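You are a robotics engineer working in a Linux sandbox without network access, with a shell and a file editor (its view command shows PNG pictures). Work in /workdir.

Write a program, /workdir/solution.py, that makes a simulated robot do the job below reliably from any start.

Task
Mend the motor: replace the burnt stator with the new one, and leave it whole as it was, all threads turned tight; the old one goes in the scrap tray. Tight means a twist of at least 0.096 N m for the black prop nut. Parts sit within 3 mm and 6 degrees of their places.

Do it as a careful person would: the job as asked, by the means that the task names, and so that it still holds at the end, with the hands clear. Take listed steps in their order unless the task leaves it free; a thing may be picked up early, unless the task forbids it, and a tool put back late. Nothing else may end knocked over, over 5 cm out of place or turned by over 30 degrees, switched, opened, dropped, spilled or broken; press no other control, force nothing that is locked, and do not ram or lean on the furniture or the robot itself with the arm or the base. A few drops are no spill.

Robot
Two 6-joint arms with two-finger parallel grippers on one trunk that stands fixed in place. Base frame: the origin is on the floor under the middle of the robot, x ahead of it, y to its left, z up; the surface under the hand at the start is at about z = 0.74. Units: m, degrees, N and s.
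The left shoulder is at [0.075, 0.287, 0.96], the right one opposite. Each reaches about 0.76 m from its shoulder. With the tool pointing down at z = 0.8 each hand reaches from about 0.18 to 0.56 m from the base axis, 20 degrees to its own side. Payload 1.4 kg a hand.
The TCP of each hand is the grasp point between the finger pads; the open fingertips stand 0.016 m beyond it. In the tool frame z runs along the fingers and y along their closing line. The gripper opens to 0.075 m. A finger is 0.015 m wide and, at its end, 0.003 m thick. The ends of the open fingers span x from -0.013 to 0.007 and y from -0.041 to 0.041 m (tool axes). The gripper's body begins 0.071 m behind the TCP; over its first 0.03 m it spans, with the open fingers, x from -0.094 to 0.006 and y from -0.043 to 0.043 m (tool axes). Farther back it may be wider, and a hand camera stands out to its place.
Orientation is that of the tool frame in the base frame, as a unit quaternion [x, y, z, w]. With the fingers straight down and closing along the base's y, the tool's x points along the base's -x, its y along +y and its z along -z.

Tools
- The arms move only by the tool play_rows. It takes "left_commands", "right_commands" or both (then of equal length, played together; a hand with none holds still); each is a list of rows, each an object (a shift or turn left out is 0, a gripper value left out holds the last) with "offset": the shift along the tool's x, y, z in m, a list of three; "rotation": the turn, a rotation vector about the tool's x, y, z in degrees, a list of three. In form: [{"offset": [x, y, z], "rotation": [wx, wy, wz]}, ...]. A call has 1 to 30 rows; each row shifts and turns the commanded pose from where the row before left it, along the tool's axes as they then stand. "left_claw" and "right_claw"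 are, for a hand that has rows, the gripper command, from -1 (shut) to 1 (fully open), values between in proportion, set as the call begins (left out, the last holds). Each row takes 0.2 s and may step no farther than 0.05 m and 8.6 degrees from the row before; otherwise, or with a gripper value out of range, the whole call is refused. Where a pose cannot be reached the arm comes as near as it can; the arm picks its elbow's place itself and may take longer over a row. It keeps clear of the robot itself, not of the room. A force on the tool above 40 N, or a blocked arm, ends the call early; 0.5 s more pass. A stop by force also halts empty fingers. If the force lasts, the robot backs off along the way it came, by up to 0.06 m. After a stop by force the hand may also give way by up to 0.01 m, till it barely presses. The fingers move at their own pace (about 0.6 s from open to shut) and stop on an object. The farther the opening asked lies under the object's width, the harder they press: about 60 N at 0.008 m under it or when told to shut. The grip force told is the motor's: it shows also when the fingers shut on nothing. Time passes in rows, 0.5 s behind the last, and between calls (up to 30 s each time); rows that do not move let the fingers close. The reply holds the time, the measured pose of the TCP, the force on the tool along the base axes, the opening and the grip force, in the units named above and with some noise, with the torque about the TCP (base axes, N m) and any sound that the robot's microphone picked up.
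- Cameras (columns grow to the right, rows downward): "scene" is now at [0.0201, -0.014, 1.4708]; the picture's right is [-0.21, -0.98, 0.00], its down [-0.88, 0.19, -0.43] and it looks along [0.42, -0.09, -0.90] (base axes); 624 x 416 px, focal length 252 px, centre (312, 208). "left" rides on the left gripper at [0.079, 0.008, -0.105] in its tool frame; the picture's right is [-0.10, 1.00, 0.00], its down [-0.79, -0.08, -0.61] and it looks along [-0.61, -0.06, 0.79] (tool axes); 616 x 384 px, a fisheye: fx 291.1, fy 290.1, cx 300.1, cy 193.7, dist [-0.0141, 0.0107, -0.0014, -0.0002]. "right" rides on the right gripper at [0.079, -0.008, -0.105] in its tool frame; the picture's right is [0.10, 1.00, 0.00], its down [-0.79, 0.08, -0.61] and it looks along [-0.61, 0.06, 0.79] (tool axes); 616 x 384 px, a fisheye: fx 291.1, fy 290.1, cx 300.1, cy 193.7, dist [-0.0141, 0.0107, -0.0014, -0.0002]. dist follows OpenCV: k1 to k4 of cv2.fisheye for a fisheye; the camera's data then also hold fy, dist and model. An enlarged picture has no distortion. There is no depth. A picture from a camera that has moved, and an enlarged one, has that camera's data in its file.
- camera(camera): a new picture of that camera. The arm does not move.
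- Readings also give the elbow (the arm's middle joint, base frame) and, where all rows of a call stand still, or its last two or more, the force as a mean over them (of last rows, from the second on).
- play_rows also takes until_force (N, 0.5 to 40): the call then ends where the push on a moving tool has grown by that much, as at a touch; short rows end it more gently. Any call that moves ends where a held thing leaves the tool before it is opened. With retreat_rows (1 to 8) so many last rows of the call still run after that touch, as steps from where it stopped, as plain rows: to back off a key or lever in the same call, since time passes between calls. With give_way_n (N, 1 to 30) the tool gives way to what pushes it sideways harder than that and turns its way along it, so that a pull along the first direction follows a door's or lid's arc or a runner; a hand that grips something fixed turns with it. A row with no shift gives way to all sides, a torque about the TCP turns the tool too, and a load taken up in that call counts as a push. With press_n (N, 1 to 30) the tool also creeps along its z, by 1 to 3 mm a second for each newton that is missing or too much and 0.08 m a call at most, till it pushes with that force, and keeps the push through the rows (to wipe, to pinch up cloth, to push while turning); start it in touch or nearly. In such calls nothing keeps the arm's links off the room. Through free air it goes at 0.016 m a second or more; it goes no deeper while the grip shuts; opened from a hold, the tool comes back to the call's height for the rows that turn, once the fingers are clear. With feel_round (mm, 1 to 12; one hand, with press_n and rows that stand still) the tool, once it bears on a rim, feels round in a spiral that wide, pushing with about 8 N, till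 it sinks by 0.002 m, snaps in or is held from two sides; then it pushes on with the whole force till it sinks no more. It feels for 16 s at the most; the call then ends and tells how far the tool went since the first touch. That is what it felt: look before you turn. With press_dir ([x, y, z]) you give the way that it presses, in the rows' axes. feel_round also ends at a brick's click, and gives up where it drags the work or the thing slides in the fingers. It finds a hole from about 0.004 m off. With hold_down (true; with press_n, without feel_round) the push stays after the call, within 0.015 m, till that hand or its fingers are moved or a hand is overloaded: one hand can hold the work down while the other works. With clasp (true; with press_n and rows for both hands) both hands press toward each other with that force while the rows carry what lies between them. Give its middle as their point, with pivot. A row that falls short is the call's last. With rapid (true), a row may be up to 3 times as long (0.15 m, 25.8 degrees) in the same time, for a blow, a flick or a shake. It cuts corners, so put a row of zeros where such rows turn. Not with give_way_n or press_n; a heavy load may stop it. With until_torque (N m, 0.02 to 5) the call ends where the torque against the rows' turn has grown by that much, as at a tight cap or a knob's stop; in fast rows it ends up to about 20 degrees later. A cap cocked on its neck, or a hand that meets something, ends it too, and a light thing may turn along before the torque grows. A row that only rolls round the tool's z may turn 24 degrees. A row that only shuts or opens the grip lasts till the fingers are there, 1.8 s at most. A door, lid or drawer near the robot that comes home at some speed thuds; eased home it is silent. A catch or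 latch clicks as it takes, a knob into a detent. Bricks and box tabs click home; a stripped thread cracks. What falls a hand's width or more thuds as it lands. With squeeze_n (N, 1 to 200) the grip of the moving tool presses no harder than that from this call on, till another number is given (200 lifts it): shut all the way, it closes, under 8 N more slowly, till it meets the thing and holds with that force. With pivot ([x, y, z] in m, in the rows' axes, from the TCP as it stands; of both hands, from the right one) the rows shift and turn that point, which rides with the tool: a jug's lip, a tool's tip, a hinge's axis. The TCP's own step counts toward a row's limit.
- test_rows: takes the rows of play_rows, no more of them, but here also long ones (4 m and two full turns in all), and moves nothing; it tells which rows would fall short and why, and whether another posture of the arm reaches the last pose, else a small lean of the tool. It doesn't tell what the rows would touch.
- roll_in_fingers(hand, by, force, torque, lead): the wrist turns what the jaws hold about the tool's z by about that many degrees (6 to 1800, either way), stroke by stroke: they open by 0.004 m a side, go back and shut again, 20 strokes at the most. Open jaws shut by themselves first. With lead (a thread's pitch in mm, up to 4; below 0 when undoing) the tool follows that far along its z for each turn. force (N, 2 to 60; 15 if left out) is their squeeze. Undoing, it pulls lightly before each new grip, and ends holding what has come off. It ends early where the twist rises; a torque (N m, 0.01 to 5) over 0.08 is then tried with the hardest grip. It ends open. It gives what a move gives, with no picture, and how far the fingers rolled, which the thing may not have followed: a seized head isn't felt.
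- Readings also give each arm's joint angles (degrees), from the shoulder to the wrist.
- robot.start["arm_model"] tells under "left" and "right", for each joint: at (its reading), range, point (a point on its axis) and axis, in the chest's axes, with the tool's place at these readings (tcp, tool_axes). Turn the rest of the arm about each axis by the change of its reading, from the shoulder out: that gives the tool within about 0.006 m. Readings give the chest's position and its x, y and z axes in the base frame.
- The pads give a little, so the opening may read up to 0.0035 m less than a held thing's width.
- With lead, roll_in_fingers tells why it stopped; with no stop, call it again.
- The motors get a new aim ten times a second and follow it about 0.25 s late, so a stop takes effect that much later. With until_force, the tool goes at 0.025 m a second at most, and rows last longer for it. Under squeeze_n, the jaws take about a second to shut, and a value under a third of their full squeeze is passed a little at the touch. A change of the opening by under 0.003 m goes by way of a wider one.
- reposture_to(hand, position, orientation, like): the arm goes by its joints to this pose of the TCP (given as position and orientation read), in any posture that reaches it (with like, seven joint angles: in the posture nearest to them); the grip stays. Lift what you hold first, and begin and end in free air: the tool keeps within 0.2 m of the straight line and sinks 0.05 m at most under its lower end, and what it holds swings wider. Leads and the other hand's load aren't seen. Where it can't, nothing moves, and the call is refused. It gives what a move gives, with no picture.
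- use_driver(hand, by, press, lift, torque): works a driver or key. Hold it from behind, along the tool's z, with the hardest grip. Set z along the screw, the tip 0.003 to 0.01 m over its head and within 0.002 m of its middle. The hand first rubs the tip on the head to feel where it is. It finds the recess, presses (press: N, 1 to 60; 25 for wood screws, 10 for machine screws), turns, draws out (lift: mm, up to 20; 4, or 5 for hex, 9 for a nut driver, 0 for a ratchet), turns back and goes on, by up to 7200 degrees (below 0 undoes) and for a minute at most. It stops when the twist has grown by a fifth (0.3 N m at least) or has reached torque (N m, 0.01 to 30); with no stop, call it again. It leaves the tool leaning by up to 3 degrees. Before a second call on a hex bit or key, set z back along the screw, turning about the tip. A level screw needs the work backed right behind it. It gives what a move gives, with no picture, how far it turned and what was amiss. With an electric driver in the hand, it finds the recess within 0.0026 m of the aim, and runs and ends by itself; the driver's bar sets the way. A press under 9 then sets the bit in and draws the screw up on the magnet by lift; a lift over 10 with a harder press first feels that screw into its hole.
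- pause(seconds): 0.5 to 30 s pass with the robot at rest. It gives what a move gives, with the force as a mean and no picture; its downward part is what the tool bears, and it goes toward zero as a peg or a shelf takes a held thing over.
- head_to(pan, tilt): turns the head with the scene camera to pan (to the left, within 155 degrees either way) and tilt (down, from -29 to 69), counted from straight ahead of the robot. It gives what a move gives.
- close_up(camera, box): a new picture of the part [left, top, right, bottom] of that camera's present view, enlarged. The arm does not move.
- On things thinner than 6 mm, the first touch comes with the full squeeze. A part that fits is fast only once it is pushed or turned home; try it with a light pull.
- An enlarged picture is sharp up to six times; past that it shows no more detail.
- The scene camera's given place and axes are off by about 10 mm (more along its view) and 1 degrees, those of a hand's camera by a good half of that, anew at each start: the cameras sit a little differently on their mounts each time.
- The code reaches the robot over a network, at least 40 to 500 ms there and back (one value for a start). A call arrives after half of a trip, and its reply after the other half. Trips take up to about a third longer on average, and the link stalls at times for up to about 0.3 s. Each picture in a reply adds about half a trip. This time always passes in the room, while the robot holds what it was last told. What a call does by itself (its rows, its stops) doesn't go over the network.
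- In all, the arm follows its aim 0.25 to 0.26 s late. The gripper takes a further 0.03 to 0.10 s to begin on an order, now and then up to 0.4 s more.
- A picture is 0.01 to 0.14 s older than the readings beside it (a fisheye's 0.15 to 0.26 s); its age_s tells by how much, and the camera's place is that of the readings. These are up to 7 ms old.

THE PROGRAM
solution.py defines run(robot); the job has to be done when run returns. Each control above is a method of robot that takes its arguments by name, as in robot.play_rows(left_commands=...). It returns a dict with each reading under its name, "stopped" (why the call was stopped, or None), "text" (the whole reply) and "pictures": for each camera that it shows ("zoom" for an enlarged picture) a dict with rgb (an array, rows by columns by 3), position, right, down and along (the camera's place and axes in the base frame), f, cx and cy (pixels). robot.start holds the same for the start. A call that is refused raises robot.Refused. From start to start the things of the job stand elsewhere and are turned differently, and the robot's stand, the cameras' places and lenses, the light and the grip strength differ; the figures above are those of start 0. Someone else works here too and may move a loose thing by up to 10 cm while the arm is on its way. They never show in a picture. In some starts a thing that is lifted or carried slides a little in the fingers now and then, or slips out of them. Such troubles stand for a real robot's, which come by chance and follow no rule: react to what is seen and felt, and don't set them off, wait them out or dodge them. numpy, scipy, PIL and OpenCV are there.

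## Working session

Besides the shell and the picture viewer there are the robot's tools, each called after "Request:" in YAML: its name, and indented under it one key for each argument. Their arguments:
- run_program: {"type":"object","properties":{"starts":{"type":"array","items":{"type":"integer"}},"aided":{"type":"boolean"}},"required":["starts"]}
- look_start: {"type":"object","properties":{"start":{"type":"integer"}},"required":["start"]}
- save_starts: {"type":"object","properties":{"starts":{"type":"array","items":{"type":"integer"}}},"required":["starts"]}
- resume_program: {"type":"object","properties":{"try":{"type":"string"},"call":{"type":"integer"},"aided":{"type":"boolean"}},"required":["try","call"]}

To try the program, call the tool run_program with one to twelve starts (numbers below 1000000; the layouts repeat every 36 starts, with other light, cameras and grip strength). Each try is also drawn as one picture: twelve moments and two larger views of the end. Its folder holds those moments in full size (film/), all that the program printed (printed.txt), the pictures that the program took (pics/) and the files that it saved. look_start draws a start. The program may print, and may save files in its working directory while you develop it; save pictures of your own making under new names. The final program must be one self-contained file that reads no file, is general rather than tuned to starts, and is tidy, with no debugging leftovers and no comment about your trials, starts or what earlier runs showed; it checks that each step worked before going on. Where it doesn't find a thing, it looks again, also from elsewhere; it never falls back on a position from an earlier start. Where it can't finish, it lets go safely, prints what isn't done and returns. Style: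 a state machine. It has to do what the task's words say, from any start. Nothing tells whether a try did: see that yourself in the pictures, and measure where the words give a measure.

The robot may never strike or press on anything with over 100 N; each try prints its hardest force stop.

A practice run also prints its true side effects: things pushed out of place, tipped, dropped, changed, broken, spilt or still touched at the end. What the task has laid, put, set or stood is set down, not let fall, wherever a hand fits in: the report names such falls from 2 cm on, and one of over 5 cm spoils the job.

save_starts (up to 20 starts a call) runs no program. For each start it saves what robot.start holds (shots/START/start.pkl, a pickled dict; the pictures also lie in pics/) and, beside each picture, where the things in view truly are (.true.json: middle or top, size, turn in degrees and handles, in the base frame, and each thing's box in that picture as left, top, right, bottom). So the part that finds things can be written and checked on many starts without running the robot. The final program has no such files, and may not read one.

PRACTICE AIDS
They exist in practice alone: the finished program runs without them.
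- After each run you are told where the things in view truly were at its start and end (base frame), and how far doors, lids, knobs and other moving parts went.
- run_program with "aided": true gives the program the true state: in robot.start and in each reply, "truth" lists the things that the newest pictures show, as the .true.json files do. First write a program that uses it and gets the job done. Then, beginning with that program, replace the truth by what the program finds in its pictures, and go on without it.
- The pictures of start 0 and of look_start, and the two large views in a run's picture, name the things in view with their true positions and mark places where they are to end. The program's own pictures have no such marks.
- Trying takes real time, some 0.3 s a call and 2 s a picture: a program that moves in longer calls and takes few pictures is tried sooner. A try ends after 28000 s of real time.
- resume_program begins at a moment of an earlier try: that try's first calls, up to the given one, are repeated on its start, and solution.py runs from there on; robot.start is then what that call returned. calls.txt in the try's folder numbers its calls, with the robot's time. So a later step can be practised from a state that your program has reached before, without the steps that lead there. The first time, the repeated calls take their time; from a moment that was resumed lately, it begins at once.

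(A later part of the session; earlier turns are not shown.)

```bash
cd /workdir/dev && cat src/a_geom.py src/b_model.py
```

```text
import contextlib
import itertools
from collections import namedtuple

import cv2
import numpy as np
from scipy.spatial.transform import Rotation

# ---------------------------------------------------------------- geometry

UP = np.array([0.0, 0.0, 1.0])
DOWN = np.diag([-1.0, 1.0, -1.0])


def rot(axis, degrees):
    c, s = np.cos(np.radians(degrees)), np.sin(np.radians(degrees))
    return np.array({"x": [[1, 0, 0], [0, c, -s], [0, s, c]],
                     "y": [[c, 0, s], [0, 1, 0], [-s, 0, c]],
                     "z": [[c, -s, 0], [s, c, 0], [0, 0, 1]]}[axis])


def turn(vector):
    return Rotation.from_rotvec(vector).as_matrix()


def turn_vector(matrix):
    return Rotation.from_matrix(matrix).as_rotvec()


def pose(position=(0, 0, 0), axes=np.eye(3)):
    out = np.eye(4)
    out[:3, :3], out[:3, 3] = axes, position
    return out


def inverse(frame):
    return np.linalg.inv(frame)


def carried(frame, points):
    return np.asarray(points) @ frame[:3, :3].T + frame[:3, 3]


def nudged(frame, step):
    """The frame shifted by step[:3] and turned by step[3:], in its own axes."""
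    return frame @ pose(step[:3], turn(step[3:]))


def raised(frame, height):
    return pose(frame[:3, 3] + height * UP, frame[:3, :3])


def turned(frame, degrees, axis="z"):
    return frame @ pose(axes=rot(axis, degrees))


def distance(first, second):
    """How far apart two frames are, seen from above."""
    return np.linalg.norm(first[:2, 3] - second[:2, 3])


def angle(first, second):
    return np.degrees(np.linalg.norm(turn_vector(first[:3, :3].T @ second[:3, :3])))


def tilt(frame):
    return np.degrees(np.arccos(np.clip(frame[2, 2], -1, 1)))


def tip_of(frame):
    """0 if a frame stands about upright, 90 if it lies on its side, 180 if it stands on its head."""
    return 90 * round(tilt(frame) / 90)


def unit(vectors):
    return vectors / (np.linalg.norm(vectors, axis=-1, keepdims=True) + 1e-12)


def wrapped(degrees, period=360.0):
    return (degrees + period / 2) % period - period / 2


def heading(frame):
    return np.degrees(np.arctan2(frame[1, 0], frame[0, 0]))


def levelled(frame):
    return pose(frame[:3, 3], rot("z", heading(frame)))


def tool_axes(yaw, lean=0.0):
    """Fingers down, the camera looking toward yaw, the tips swung that way by lean."""
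    return rot("z", yaw) @ rot("y", -lean) @ DOWN


def lean_of(tool):
    return np.degrees(np.arctan2(-tool[2, 0], -tool[2, 2]))


def revolved(*profile, count=48):
    """Points of a convex round body; the profile holds (radius, height) in mm."""
    angles = np.linspace(0, 2 * np.pi, count, endpoint=False)
    return np.vstack([np.c_[r * np.cos(angles), r * np.sin(angles), np.full(count, z)]
                      for r, z in profile]) / 1000


def box(xs, ys, zs):
    """Corners of a box whose bounds are given in mm."""
    return np.array(list(itertools.product(xs, ys, zs))) / 1000


def lattice(size, is_round, spacing=0.008):
    """Points that fill a box or a cylinder which stands on the origin."""
    ticks = [np.linspace(-side / 2, side / 2, int(side / spacing) + 2) for side in size]
    points = np.array(list(itertools.product(*ticks))) + size[2] / 2 * UP
    if is_round:
        points[:, :2] /= np.maximum(np.linalg.norm(points[:, :2], axis=1, keepdims=True) / (size[0] / 2), 1)
    return points


# ---------------------------------------------------------------- what the robot and the things look like

TABLE = 0.74
# The top of the trunk is a slab that overhangs the table.
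TRUNK = box((-100, 0, 60, 100, 140, 160), range(-420, 421, 20), range(800, 861, 20))
TRUNK_FRONT, TRUNK_SPAN = 0.164, (0.792, 0.867)
OPENING, PLAY = 0.075, 0.016
PAD = pose((0, 0, 0.01))

# The outline of one finger in tool axes, y counted from its pad: up the pad's edge, down the back.
FINGER = np.array([(-38.8, 0, -32), (-16.9, 0, 1.9), (-4.5, 0, 15.5), (5.6, 0, 15.4),
                   (6.7, 2.5, 16), (6.7, 7.5, -12.2), (7, 18.9, -40)]) / 1000
FINGER_ROOT = box((-60, 7), (0, 32), (-71,))
PALM = box((-94, 12), (-75, 75), (-68, -100))
WRIST = box((-94, 60), (-60, 60), (-100, -290))

# The room that the hand takes up: each finger from its tip to its root, the gripper's body, the camera.
FINGER_ROOM = [box((-17, 7), (0, 6), (2, 16)), box((-39, 7), (0, 16), (-32, 2)), box((-60, 7), (0, 32), (-71, -32))]
BODY_ROOM = [box((-94, 8), (-58, 58), (-71, -200)), box((0, 98), (-20, 20), (-95, -132))]
# What is kept off the trunk: the gripper, the camera, and the camera's line of sight to the pads.
HAND = np.vstack([box((-96, 8), (-65, 65), (-55, -75, -100)), box((-92, 6), (-30, 30), range(-220, -100, 30)),
                  *np.linspace(box((-70, 7), (-65, 65), (-55,)), box((-20, 20), (-34, 34), (16,)), 5),
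                  box((36, 68, 102), (-15, 15), (-108, -134)), np.linspace((0.079, 0, -0.105), PAD[:3, 3], 10)])

# A convex piece of a thing. Its outline shows in the named colour; a solid one hides those after it.
Piece = namedtuple("Piece", "colour body solid", defaults=[True])


def both_fingers(points, opening):
    return [(points + (0, opening / 2, 0)) * (1, sign, 1) for sign in (1, -1)]


def rim(radius, height):
    return Piece("any", revolved((radius, height)), False)


def around(count, body):
    return [body @ rot("z", 360 * k / count) for k in range(count)]


def placed(frame, pieces):
    return [piece._replace(body=carried(frame, piece.body)) for piece in pieces]


def unmarked(pieces):
    """The same pieces, there only to hide what lies behind them."""
    return [piece._replace(colour=None) for piece in pieces]


def turned_away(body, eye):
    """Whether a body is a flat face, looking away from the origin, that is seen from behind or nearly edge on."""
    sizes, axes = np.linalg.eigh(np.cov(body.T))
    return sizes[0] < 1e-12 and np.sign(axes[:, 0] @ body[0]) * axes[:, 0] @ unit(eye - body.mean(axis=0)) < 0.2


def rounded(corner, half_length, half_width):
    return np.vstack([corner + spot for spot in box((-half_length, half_length), (-half_width, half_width), (0,))])


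BLADE = np.array([point for r, half, high, low in (
    (11, 6.8, 8.7, 3.3), (25, 9.3, 8.9, 3.3), (40, 11.5, 8.9, 3.3), (55, 12.9, 8.2, 3.5), (85, 11, 7.2, 4.4),
    (100, 8, 6.6, 4.8), (115, 2.4, 6, 5.1)) for point in ((r, half, high), (r, -half, low))]) / 1000
SPINNER = [Piece("any", revolved((9.05, 0.4), (9.05, 9.3), (7.15, 15), (2.25, 20)))]
KNURL, BOSS = Piece("any", revolved((11.7, 3.25), (11.7, 11))), Piece("any", revolved((8.5, 0.3), (8.5, 3.25)))
NUT = [rim(3.15, 12), Piece("any", revolved((11.5, 12))), KNURL, BOSS]
NUT_UNDERSIDE = [rim(3.6, 0), Piece("any", revolved((8.2, 0))), BOSS, Piece("any", revolved((11.5, 3))), KNURL]
COLLAR = [rim(3.2, 9), Piece("any", revolved((9, 0), (9.4, 0.3), (9.4, 8.5), (8.9, 9)))]
PROPELLER = [rim(3.15, 10), Piece("any", revolved((11, 10))), Piece(None, box((-13, 13), (-6, 6), (3, 8))),
             *(Piece("any", blade) for blade in around(2, BLADE)), Piece("any", revolved((11, 0.6), (11, 9.5)))]
SPOKES = [Piece("any", spoke) for spoke in around(6, box((6, 20.5), (-2, 2), (15.2, 17.7)))]
DRUM = Piece("any", revolved((21, 0.3), (21, 13.3)), False)
BANDS = [Piece(None, revolved((21, 8.3), (21, 13.3))), Piece("red", revolved((21, 5), (21, 8))),
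         Piece(None, revolved((21, 0), (21, 4.7)))]
BELL = [rim(3.2, 22), rim(7, 22), Piece(None, revolved((7.3, 14), (7.3, 22))), *SPOKES, rim(18.1, 13.9), DRUM, *BANDS]
BELL_UNDERSIDE = [rim(18.1, 0), rim(20.6, 0), DRUM, *BANDS[::-1], *SPOKES]
TOOTH = box((17.4,), (-3.8, 3.8), (0.6, 12.4))
SLOT = np.vstack([box((10.3,), (-0.25, 0.25), (14.6,)), box((15.6,), (-0.9, 0.9), (14.6,))]) @ rot("z", 15)
COILS = np.vstack(around(12, box((15.8,), (-3.1, 3.1), (12.4, 14.6))))
CROWN = np.vstack(around(12, np.vstack([box((15.6,), (-3, 3), (14.6,)), TOOTH[1::2]])))
COPPER = revolved((13, 14.6))
CORE = [rim(7.3, 14.5), Piece("any", revolved((9.9, 14.5)))]
TEETH = [Piece("any", tooth, False) for tooth in around(12, TOOTH)]
BURNT_STATOR = [*CORE, Piece("any", CROWN), *TEETH]
NEW_STATOR = [*CORE, *(Piece("any", slot, False) for slot in around(6, SLOT)), Piece("orange", COILS),
              Piece(None, CROWN), *TEETH]
TRAY = [Piece("yellow", rounded(revolved((5, 0), (8, 21), (7.5, 24), count=16), 40, 40))]
BASE = [Piece(None, revolved((20, 39), (20, 46))), Piece(None, revolved((15, 16), (15, 40))),
        Piece("blue", rounded(revolved((2, 14), (1.85, 14.8), (1.4, 15.4), (0.8, 15.85), (0, 16), count=8), 63, 48))]
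POST_TOP, SHAFT_TOP = 0.0675, 0.116
TRAY_FLOOR, TRAY_MOUTH = 0.004, box((-43, 43), (-43, 43), (24,))
THREAD_PITCH, THREAD_LENGTH = 0.001, 0.006
STROKE = 120


def bare_shaft(start):
    """What stands of the shaft and of the stator's post above a height."""
    shaft = Piece("any", revolved((3, np.clip(1000 * start, 67.5, 114)), (3, 114), (1.8, 116)))
    post = Piece("any", revolved((7, min(1000 * start, 64.5)), (7, 64.5), (5.7, 67.5)))
    return [piece for piece, top in ((shaft, SHAFT_TOP), (post, POST_TOP)) if start < top]


class Thing:
    """A thing of the job. Lengths are given in mm; its frame lies in the middle of its underside.

    period: the turn after which it looks the same, 0 if it is round. seat: its height on the stand.
    width and foot: how wide it is where the fingers take it, and how far up that begins.
    gates: its heights at which its bore meets the end of the shaft or of the post.
    underside: its pieces as seen from below, if it can stand on its head and looks different then.
    known: whether it still stands at its frame. doubts: how often in a row a hand has looked for it in vain.
    fallen: whether it has slipped from the fingers and no hand has seen it upright since.
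    """

    def __init__(self, name, pieces, colour, size, period=0, seat=0, width=0, foot=0, gates=(116,), underside=None):
        self.name, self.pieces, self.underside, self.colour, self.period = name, pieces, underside, colour, period
        self.size, self.gates = np.array(size) / 1000, np.array(gates) / 1000
        self.seat, self.width, self.foot = seat / 1000, (width or size[1]) / 1000, foot / 1000
        self.is_round = period < 90
        self.points = lattice(self.size, self.is_round)
        self.frame = pose((TABLE + self.seat) * UP)
        self.known, self.doubts, self.fallen = False, 0, False

    @property
    def bodies(self):
        return [piece.body for piece in self.pieces]

    def middle(self, frame):
        return carried(frame, self.size[2] / 2 * UP)

    def looks(self, view, frame):
        """The pieces by which the thing shows in a view."""
        eye, middle = carried(inverse(frame), view.camera[:3, 3]), self.size[2] / 2 * UP
        upper = eye[2] > middle[2] or self.pieces is SPINNER
        pieces = self.pieces if upper else self.underside or placed(self.lie(180), self.pieces)
        return [piece for piece in pieces if not turned_away(piece.body - middle, eye - middle)]

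    def lie(self, tip):
        """The thing's frame when it rests on the origin with its top tipped toward x by so many degrees."""
        axes = rot("y", tip)
        return pose(np.abs(axes[2]) @ self.size / 2 * UP, axes) @ pose(-self.size[2] / 2 * UP)

    def height(self, frame):
        return self.size[0 if tip_of(frame) == 90 else 2]

    def ground(self, frame):
        """The level frame under the thing."""
        forward = heading(turned(frame, -tip_of(frame), "y"))
        return pose(self.middle(frame) - self.height(frame) / 2 * UP, rot("z", forward))

    def rested(self, frame):
        """The nearest frame in which the thing can rest on something level."""
        return self.ground(frame) @ self.lie(tip_of(frame))

    def holds(self, tip, lean):
        """Poses in the thing's frame at which the tool, leaning so far from the thing's axis, can grip it."""
        height = self.foot + 0.0015 - (carried(inverse(PAD), FINGER) @ tool_axes(0, lean)[2]).min()
        step = 180 if tip == 90 else self.period if self.period in (30, 180) else 15
        base = self.lie(180 if tip == 180 else 0)
        return [base @ pose(height * UP, tool_axes(yaw, lean)) @ inverse(PAD) for yaw in range(0, 360, step)]

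    def turns(self, frame, step=7.5):
        """The frame, turned through all the looks that the thing has."""
        return [turned(frame, wrapped(yaw, self.period or 360)) for yaw in np.arange(0, self.period or 1, step)]

    def lies(self, spot):
        """For each way in which the thing may rest on a spot, its frames there."""
        groups = [self.turns(spot) if self.is_round else [spot]]
        if self.fallen and self.is_round:
            groups += [self.turns(turned(spot, yaw) @ self.lie(90), 15) for yaw in range(0, 360, 20)]
            groups += [self.turns(spot @ self.lie(180))] if self.underside else []
        return groups
```

```bash
cd /workdir/dev && cat src/c_vision.py
```

```text
# ---------------------------------------------------------------- pictures

# How far a guessed pose may be off, along its x, y and z in m and about them in radians,
# and by how many pixels shade and blur may swell the outline.
FREE = (0.015, 0.015, 0.012, 0.04, 0.04, 0.1, 0.01)
STANDING = (0.004, 0.004, 0.0004, 0.01, 0.01, 0.08, 1.5)
SLID = (0.003, 0.003, 0.003, 0.15, 0.15, 0.15, 0.7)
ON_SHAFT = (0.0004, 0.0004, 0.005, 0.005, 0.005, 0.1, 1.0)
MOUNTED = (0.01, 0.01, 0.01, 0.007, 0.007, 0.007, 0.01)
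# A patch of pixels wider than the strokes of the lettering on the stand.
LETTERS = cv2.getStructuringElement(cv2.MORPH_ELLIPSE, (15, 15))


def ramp(values, low, high):
    return np.clip((values - low) / (high - low), 0, 1)


def sample(image, pixels):
    """Values of an image at pixel positions of any shape."""
    flat = np.asarray(pixels, np.float32).reshape(-1, 2)
    padded = np.resize(flat, (len(flat) // 1024 + 1, 1024, 2))
    values = cv2.remap(image, padded, None, cv2.INTER_LINEAR, borderMode=cv2.BORDER_REPLICATE)
    return values.reshape(-1, *image.shape[2:])[:len(flat)].reshape(*pixels.shape[:-1], *image.shape[2:])


def camera_pose(picture):
    return pose(picture["position"], turn(turn_vector(np.c_[picture["right"], picture["down"], picture["along"]])))


def mat_colour(rgb):
    r, g, b = np.moveaxis(rgb + 4, 2, 0)
    mat = (r * b < 0.79 * g * g) & (r * b > 0.45 * g * g) & (r < g) & (b < 1.1 * g) & (g > 45) & (g < 250)
    return np.median(rgb[mat if mat.mean() > 0.01 else g > 0] + 1, axis=0)


class View:
    """An undistorted picture, with its colours taken relative to the green mat's."""

    def __init__(self, picture, green=None):
        self.rgb = cv2.GaussianBlur(np.asarray(picture["rgb"], np.float32), (0, 0), 0.7)
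        self.size = np.array(self.rgb.shape[1::-1])
        self.f = picture["f"]
        self.centre = np.array([picture["cx"], picture["cy"]]) - 0.5
        self.camera = camera_pose(picture)
        self.green = mat_colour(self.rgb[::4, ::4]) if green is None else green
        self.colours = self.rgb / self.green
        self.maps = {}
        trunk = carried(inverse(self.camera), TRUNK)
        trunk = trunk[unit(trunk)[:, 2] > 0.25]
        self.hidden = self.cover([trunk] if len(trunk) else [], 10)
        self.picture = picture  #DEV

    def map(self, name):
        """An image that is high where the picture has the named colour."""
        if name not in self.maps:
            r, g, b = np.moveaxis(self.colours, 2, 0)
            light = (r + g + b) / 3
            self.maps[name] = {
                "mat": lambda: ramp(np.hypot(r + b - 2 * g, 0.8 * (r - b)) / (light + 0.05), 0.30, 0.12),
                "grey": lambda: (1 - self.map("mat")) / 2,
                "pale": lambda: r > 0.95 * b,
                "black": lambda: 0.75 - light,
                "blue": lambda: cv2.morphologyEx(2 * np.maximum(b - np.maximum(g, 0.9 * r), 0), cv2.MORPH_CLOSE, LETTERS),
                "red": lambda: np.maximum(r - 1.4 * g - 2 * np.maximum(g - b, 0), 0) / (0.5 * r + 0.3),
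                "orange": lambda: np.maximum(np.minimum(r - 1.5 * g, 2.5 * (g - b)), 0),
                "yellow": lambda: ramp((g - 1.3 * b - np.maximum(r - 1.9 * g, 0)) / (g + 0.1), 0.05, 0.3),
                "dark": lambda: -np.minimum(light, 1.2),
                "any": lambda: np.log(self.colours + 0.1) @ (1.2 * np.eye(3) - 0.2),
            }[name]().astype(np.float32)
        return self.maps[name]

    def slopes(self, name, scale):
        """How a colour's map changes to the right and downward, over about scale pixels."""
        if (name, scale) not in self.maps:
            smooth = cv2.GaussianBlur(self.map(name), (0, 0), 0.8 * scale)
            self.maps[name, scale] = [2.5 * scale * np.gradient(smooth, axis=axis) for axis in (1, 0)]
        return self.maps[name, scale]

    def pixels(self, points):
        """Where points given in the camera's axes show."""
        return points[..., :2] / np.maximum(points[..., 2:], 1e-3) * self.f + self.centre

    def rays(self, pixels):
        flat = (np.asarray(pixels, float) - self.centre) / self.f
        return np.concatenate([flat, np.ones_like(flat[..., :1])], axis=-1)

    def shows(self, pixels, margin=2):
        return np.all((pixels >= margin) & (pixels <= self.size - 1 - margin), axis=-1)

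    def cover(self, bodies, grow=0, mask=None):
        """Mask of what convex bodies, given in the camera's axes, cover."""
        mask = np.zeros(self.rgb.shape[:2], np.uint8) if mask is None else mask
        for body in bodies:
            hull = cv2.convexHull(np.clip(self.pixels(body), -9999, 9999).round().astype(np.int32))
            cv2.fillConvexPoly(mask, hull, 1)
            if grow:
                cv2.polylines(mask, [hull], True, 1, 2 * grow)
        return mask

    def hide(self, frame, bodies, grow=4):
        """Leave out of account what lies behind bodies given in a frame."""
        self.cover([carried(inverse(self.camera) @ frame, body) for body in bodies], grow, self.hidden)

    def peep(self, frame, opening):
        """Leave out of account all that doesn't show through an opening given in a frame."""
        self.hidden |= 1 - self.cover([carried(inverse(self.camera) @ frame, opening)])


def outline(view, frame, body, spacing=4.0):
    """Points of a convex body that lie on its outline, with their pixels and outward normals."""
    seen = carried(frame, body)
    pixels = view.pixels(seen)
    first = cv2.convexHull(pixels.astype(np.float32), returnPoints=False)[:, 0]
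    second = np.roll(first, -1)
    sides = pixels[second] - pixels[first]
    ends = np.r_[0, np.cumsum(np.linalg.norm(sides, axis=1))]
    marks = np.linspace(0, ends[-1], int(np.clip(ends[-1] / spacing, 24, 240)), endpoint=False)
    side = np.searchsorted(ends, marks, side="right") - 1
    share = (marks - ends[side]) / np.diff(ends)[side]
    a, b = first[side], second[side]
    share = share * seen[a, 2] / (share * seen[a, 2] + (1 - share) * seen[b, 2])
    points = body[a] + share[:, None] * (body[b] - body[a])
    return points, view.pixels(carried(frame, points)), unit(sides[side, ::-1] * [1, -1])


def contours(view, frame, pieces):
    """What shows of each piece's outline: its colour, points, pixels and normals."""
    hidden = view.hidden.copy()
    for colour, body, solid in pieces:
        if colour:
            points, pixels, normals = outline(view, frame, body)
            keep = sample(hidden, pixels) == 0
            yield colour, points[keep], pixels[keep], normals[keep]
        if solid:
            view.cover([carried(frame, body)], 2, hidden)


def nearest_edges(view, colour, pixels, normals, reach):
    """How far out along each normal the named colour ends, and how clearly it does."""
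    steps = np.arange(-reach - 1, reach + 1.01, 0.5)
    line = pixels[:, None] + steps[None, :, None] * normals[:, None]
    across = (normals[:, ::-1] * [1, -1])[:, None]
    values = sum(sample(view.map(colour), line + k * across) for k in (-1, 0, 1)) / 3
    fall = values[:, :-4] - values[:, 4:]
    if fall.ndim == 3:
        fall = np.linalg.norm(fall, axis=2)
    steps = steps[2:-2]
    peaks = (fall[:, 1:-1] >= fall[:, :-2]) & (fall[:, 1:-1] > fall[:, 2:])
    merit = peaks * np.sqrt(np.maximum(fall[:, 1:-1], 0)) * np.exp(-0.5 * (steps[1:-1] / reach) ** 2)
    best, rows = merit.argmax(axis=1) + 1, np.arange(len(pixels))
    before, at, after = fall[rows, best - 1], fall[rows, best], fall[rows, best + 1]
    shift = np.clip(0.25 * (after - before) / np.maximum(2 * at - before - after, 1e-6), -0.25, 0.25)
    return steps[best] + shift, at * (merit.max(axis=1) > 0)


def fit(view, frame, drawing, slack, reaches, shift=(0, 0)):
    """Move a frame, given in the camera's axes, till its contours lie on the picture's edges.

    drawing(frame) yields the contours; slack is how far the frame may be off, and shift is a first
    move in pixels. Returns the frame and the share of the contours' points that met an edge.
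    """
    spread = np.diag(np.square(slack))
    ray = view.rays(view.pixels(frame[:3, 3]) + shift)
    across = np.c_[np.eye(2), -ray[:2]]
    rows = np.c_[across @ frame[:3, :3], np.zeros((2, 4))]
    total = -spread @ rows.T @ np.linalg.solve(rows @ spread @ rows.T, across @ frame[:3, 3])
    frame, prior = nudged(frame, total[:6]), np.linalg.inv(spread)
    for reach in reaches:
        found = []
        for colour, points, pixels, normals in drawing(frame):
            keep = view.shows(pixels)
            if keep.any():
                points, pixels, normals = points[keep], pixels[keep], normals[keep]
                gaps, strength = nearest_edges(view, colour, pixels, normals, reach)
                found.append((points, pixels + gaps[:, None] * normals, normals, ramp(strength, 0.03, 0.13)))
        if not found:
            return frame, 0.0
        points, edges, normals, trust = (np.concatenate(column) for column in zip(*found))
        for scale in np.maximum(np.array([1.0, 0.5, 0.3, 0.2]) * reach, 0.6):
            seen = carried(frame, points)
            gaps = ((edges - view.pixels(seen)) * normals).sum(axis=1) - total[6]
            slope = np.c_[normals, -(normals * seen[:, :2]).sum(axis=1) / seen[:, 2]]
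            slope = slope * view.f / seen[:, 2:] @ frame[:3, :3]
            rows = np.c_[slope, np.cross(points, slope), np.ones(len(points))]
            weighted = rows.T * (trust / (1 + (gaps / scale) ** 2) ** 2) / 4
            step = np.linalg.solve(weighted @ rows + prior, weighted @ gaps - prior @ total)
            frame, total = nudged(frame, step[:6]), total + step
    met = (np.abs(gaps) < np.maximum(0.0004 * view.f / seen[:, 2], 1.5)) & (trust > 0.3)
    view.last = (view.pixels(carried(frame, points)), edges, met)  #DEV
    return frame, met.sum() / max(len(met), 24)


def best_shifts(view, drawn, reach, count=3):
    """The shifts in pixels, within reach, that best lay drawn contours on edges, each with its merit."""
    step = max(1, round(reach / 18))
    grid = np.arange(-reach, reach + 1, step, dtype=np.float32)
    shifts = np.stack(np.meshgrid(grid, grid), axis=-1).reshape(-1, 1, 2)
    merit = np.zeros(len(shifts), np.float32)
    for colour, _, pixels, normals in drawn:
        if len(pixels):
            spots, normals = shifts + pixels[::2].astype(np.float32), normals[::2].astype(np.float32)
            dx, dy = (np.atleast_3d(sample(image, spots)) for image in view.slopes(colour, step))
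            fall = -dx * normals[:, :1] - dy * normals[:, 1:]
            fall = np.linalg.norm(fall, axis=2) if fall.shape[2] > 1 else fall[..., 0]
            askew = np.linalg.norm(dx * normals[:, 1:] - dy * normals[:, :1], axis=2)
            merit += (np.tanh(np.maximum(fall - 1.5 * askew, 0) / 0.1) * view.shows(spots)).sum(axis=1)
    peaks = np.flatnonzero(merit == cv2.dilate(merit.reshape(len(grid), -1), np.ones((5, 5))).ravel())
    return [(merit[k], shifts[k, 0]) for k in peaks[np.argsort(-merit[peaks])[:count]]]


def locate(view, pieces, guesses, reach, slack):
    """The pose, within reach of one of the guesses, at which pieces best fit a view, and how well."""
    def drawing(frame):
        return contours(view, frame, pieces)

    starts = []
    for guess in guesses:
        frame = inverse(view.camera) @ guess
        pixels = max(reach * view.f / max(frame[2, 3], 0.05), 2)
        starts += [(merit, shift, frame) for merit, shift in best_shifts(view, drawing(frame), pixels)]
    starts.sort(key=lambda start: -start[0])
    # The tray's outline is the only edge of its colour, so it can be sought from afar.
    reaches = (1.5 * pixels, pixels, pixels / 2, pixels / 4) * (pieces[0].colour == "yellow") + (10, 5, 3, 2)
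    frame, share = max((fit(view, frame, drawing, slack, reaches, shift) for _, shift, frame in starts[:3]),
                       key=lambda result: result[1])
    fit(view, frame, drawing, [1e-6] * 6 + [slack[6]], (2,))  #DEV
    return view.camera @ frame, share


def locate_stand(view, above, guess, reach):
    """The stand's pose and how well it fits: found by its plate, then refined with the pieces above it."""
    best = (guess, 0)
    for height, yaw in itertools.product((0, 0.012, -0.012), (0, 4, -4)):
        plate, _ = locate(view, unmarked(above) + BASE, [raised(turned(guess, yaw), height)], reach, FREE)
        for near in (0.001, 0.01):
            best = max(best, locate(view, above + BASE, [plate], near, FREE), key=lambda result: result[1])
            if best[1] > 0.86:
                return best
    return best


def coloured(view, thing, frame, colour, level=0.15):
    """The share of a thing's picture that has a colour."""
    inside = view.cover([carried(inverse(view.camera) @ frame, body) for body in thing.bodies]) > view.hidden
    return (view.map(colour)[inside] > level).sum() / max(inside.sum(), 1)


CELL = 0.0025
FIELD = np.stack(np.meshgrid(np.arange(0.1, 0.85, CELL), np.arange(-0.55, 0.55, CELL), [TABLE], indexing="ij"), -1)[:, :, 0]


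def cell_of(points):
    """The column and the row of the table's cell under each point."""
    return ((points[..., :2] - FIELD[0, 0, :2]) / CELL)[..., ::-1]


def from_above(view, image, height=0.0):
    """An image of a view laid out over the table's cells; 0 where the view doesn't show them."""
    pixels = view.pixels(carried(inverse(view.camera), FIELD + height * UP))
    return sample(np.float32(image) * (view.hidden == 0), pixels) * view.shows(pixels)


def footprint(thing, yaw, margin=0.0):
    """A filter over the cells that a thing covers, with a margin round it."""
    half = thing.size[:2] / 2 + margin
    ticks = np.arange(-int(np.hypot(*half) / CELL), int(np.hypot(*half) / CELL) + 1) * CELL
    spots = np.abs(np.stack(np.meshgrid(ticks, ticks, indexing="ij"), -1) @ rot("z", yaw)[:2, :2]) / half
    return np.float32((np.linalg.norm(spots, axis=2) if thing.is_round else spots.max(axis=2)) <= 1)


def disc(radius):
    return cv2.getStructuringElement(cv2.MORPH_ELLIPSE, (2 * round(radius / CELL) + 1,) * 2)


def likely_places(view, thing, count=3):
    """Poses at which a patch of a thing's colour and shape lies on the mat, the likeliest first."""
    height = min(thing.size[2], 0.012)
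    patch = from_above(view, ramp(view.map(thing.colour), 0.05, 0.25), height)
    other = from_above(view, 1 - view.map("mat"), height)
    mat = 0.5 + from_above(view, view.map("mat") - 0.5, height)
    yaws = [0] if thing.is_round else np.arange(0, thing.period, 5)
    scores = []
    for yaw in yaws:
        inside, near, far = (footprint(thing, yaw, margin) for margin in (0, 0.007, 0.02))
        ring = (cv2.filter2D(mat, -1, far) - cv2.filter2D(mat, -1, near)) / (far.sum() - near.sum())
        tinted, filled = (np.abs(cv2.filter2D(image, -1, inside)) / inside.sum() for image in (patch, other))
        scores.append(np.sqrt(tinted * filled) * ramp(ring, 0.15, 0.9))
    score, best = np.max(scores, axis=0), np.argmax(scores, axis=0)
    for _ in range(count):
        cell = np.unravel_index(score.argmax(), score.shape)
        if score[cell] < 0.2:
            return
        log("likely", thing.name, FIELD[cell][:2], yaws[best[cell]], round(float(score[cell]), 2))  #DEV
        yield pose(FIELD[cell], rot("z", yaws[best[cell]]))
        score[np.linalg.norm(FIELD - FIELD[cell], axis=2) < max(thing.size[0] / 2, 0.03)] = 0


def recognise(view, thing, guesses, reach, slack, least=0.62):
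    """The pose of a thing near one of the guesses and how well it fits, or (None, 0) if it isn't there."""
    frame, share = locate(view, thing.looks(view, guesses[0]), guesses, reach, slack)
    log("recognise", thing.name, "q%.2f c%.2f" % (share, coloured(view, thing, frame, thing.colour)), (frame[:3, 3] * 1000).round(1), "d", ((frame - guesses[0])[:3, 3] * 1000).round(1), "yaw %.1f tilt %.1f" % (heading(frame), tilt(frame))); show(view, thing.name); dev_case(view, thing.name, guesses, reach, slack, frame)  #DEV
    return (frame, share) if share > least and coloured(view, thing, frame, thing.colour) > 0.08 else (None, 0)


def recognise_lie(view, thing, spot, reach, least=0.62):
    """The pose of a thing that rests near a spot, whichever way up, or None if it isn't there."""
    best, most = None, -np.inf
    for guesses in thing.lies(spot):
        frame, share = recognise(view, thing, guesses, reach, FREE, least)
        if frame is not None:
            drawn = contours(view, inverse(view.camera) @ frame, thing.looks(view, guesses[0]))
            explained = (share - 0.6) * sum(len(points) for _, points, _, _ in drawn)
            if explained > most:
                best, most = frame, explained
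    return best


def mistaken(view, thing, frame):
    """Whether the stator at a frame is the other one: the new one has bright copper windings."""
    face = frame if carried(inverse(frame), view.camera[:3, 3])[2] > 0 else frame @ thing.lie(180)
    red, _, blue = np.median(sample(view.colours, view.pixels(carried(inverse(view.camera) @ face, COPPER))), axis=0)
    return thing.pieces is (BURNT_STATOR if red - blue > 0.35 else NEW_STATOR)


def find(view, thing, spots, reach, least):
    """The frame of a thing that rests near the first of the spots at which it shows, or None."""
    for spot in spots:
        frame = recognise_lie(view, thing, spot, reach, least)
        if frame is not None and not mistaken(view, thing, frame):
            foot = thing.ground(frame)[:3, 3]
            ray = foot - view.camera[:3, 3]
            return pose(ray * (spot[2, 3] - foot[2]) / ray[2]) @ thing.rested(frame)
    return None
```

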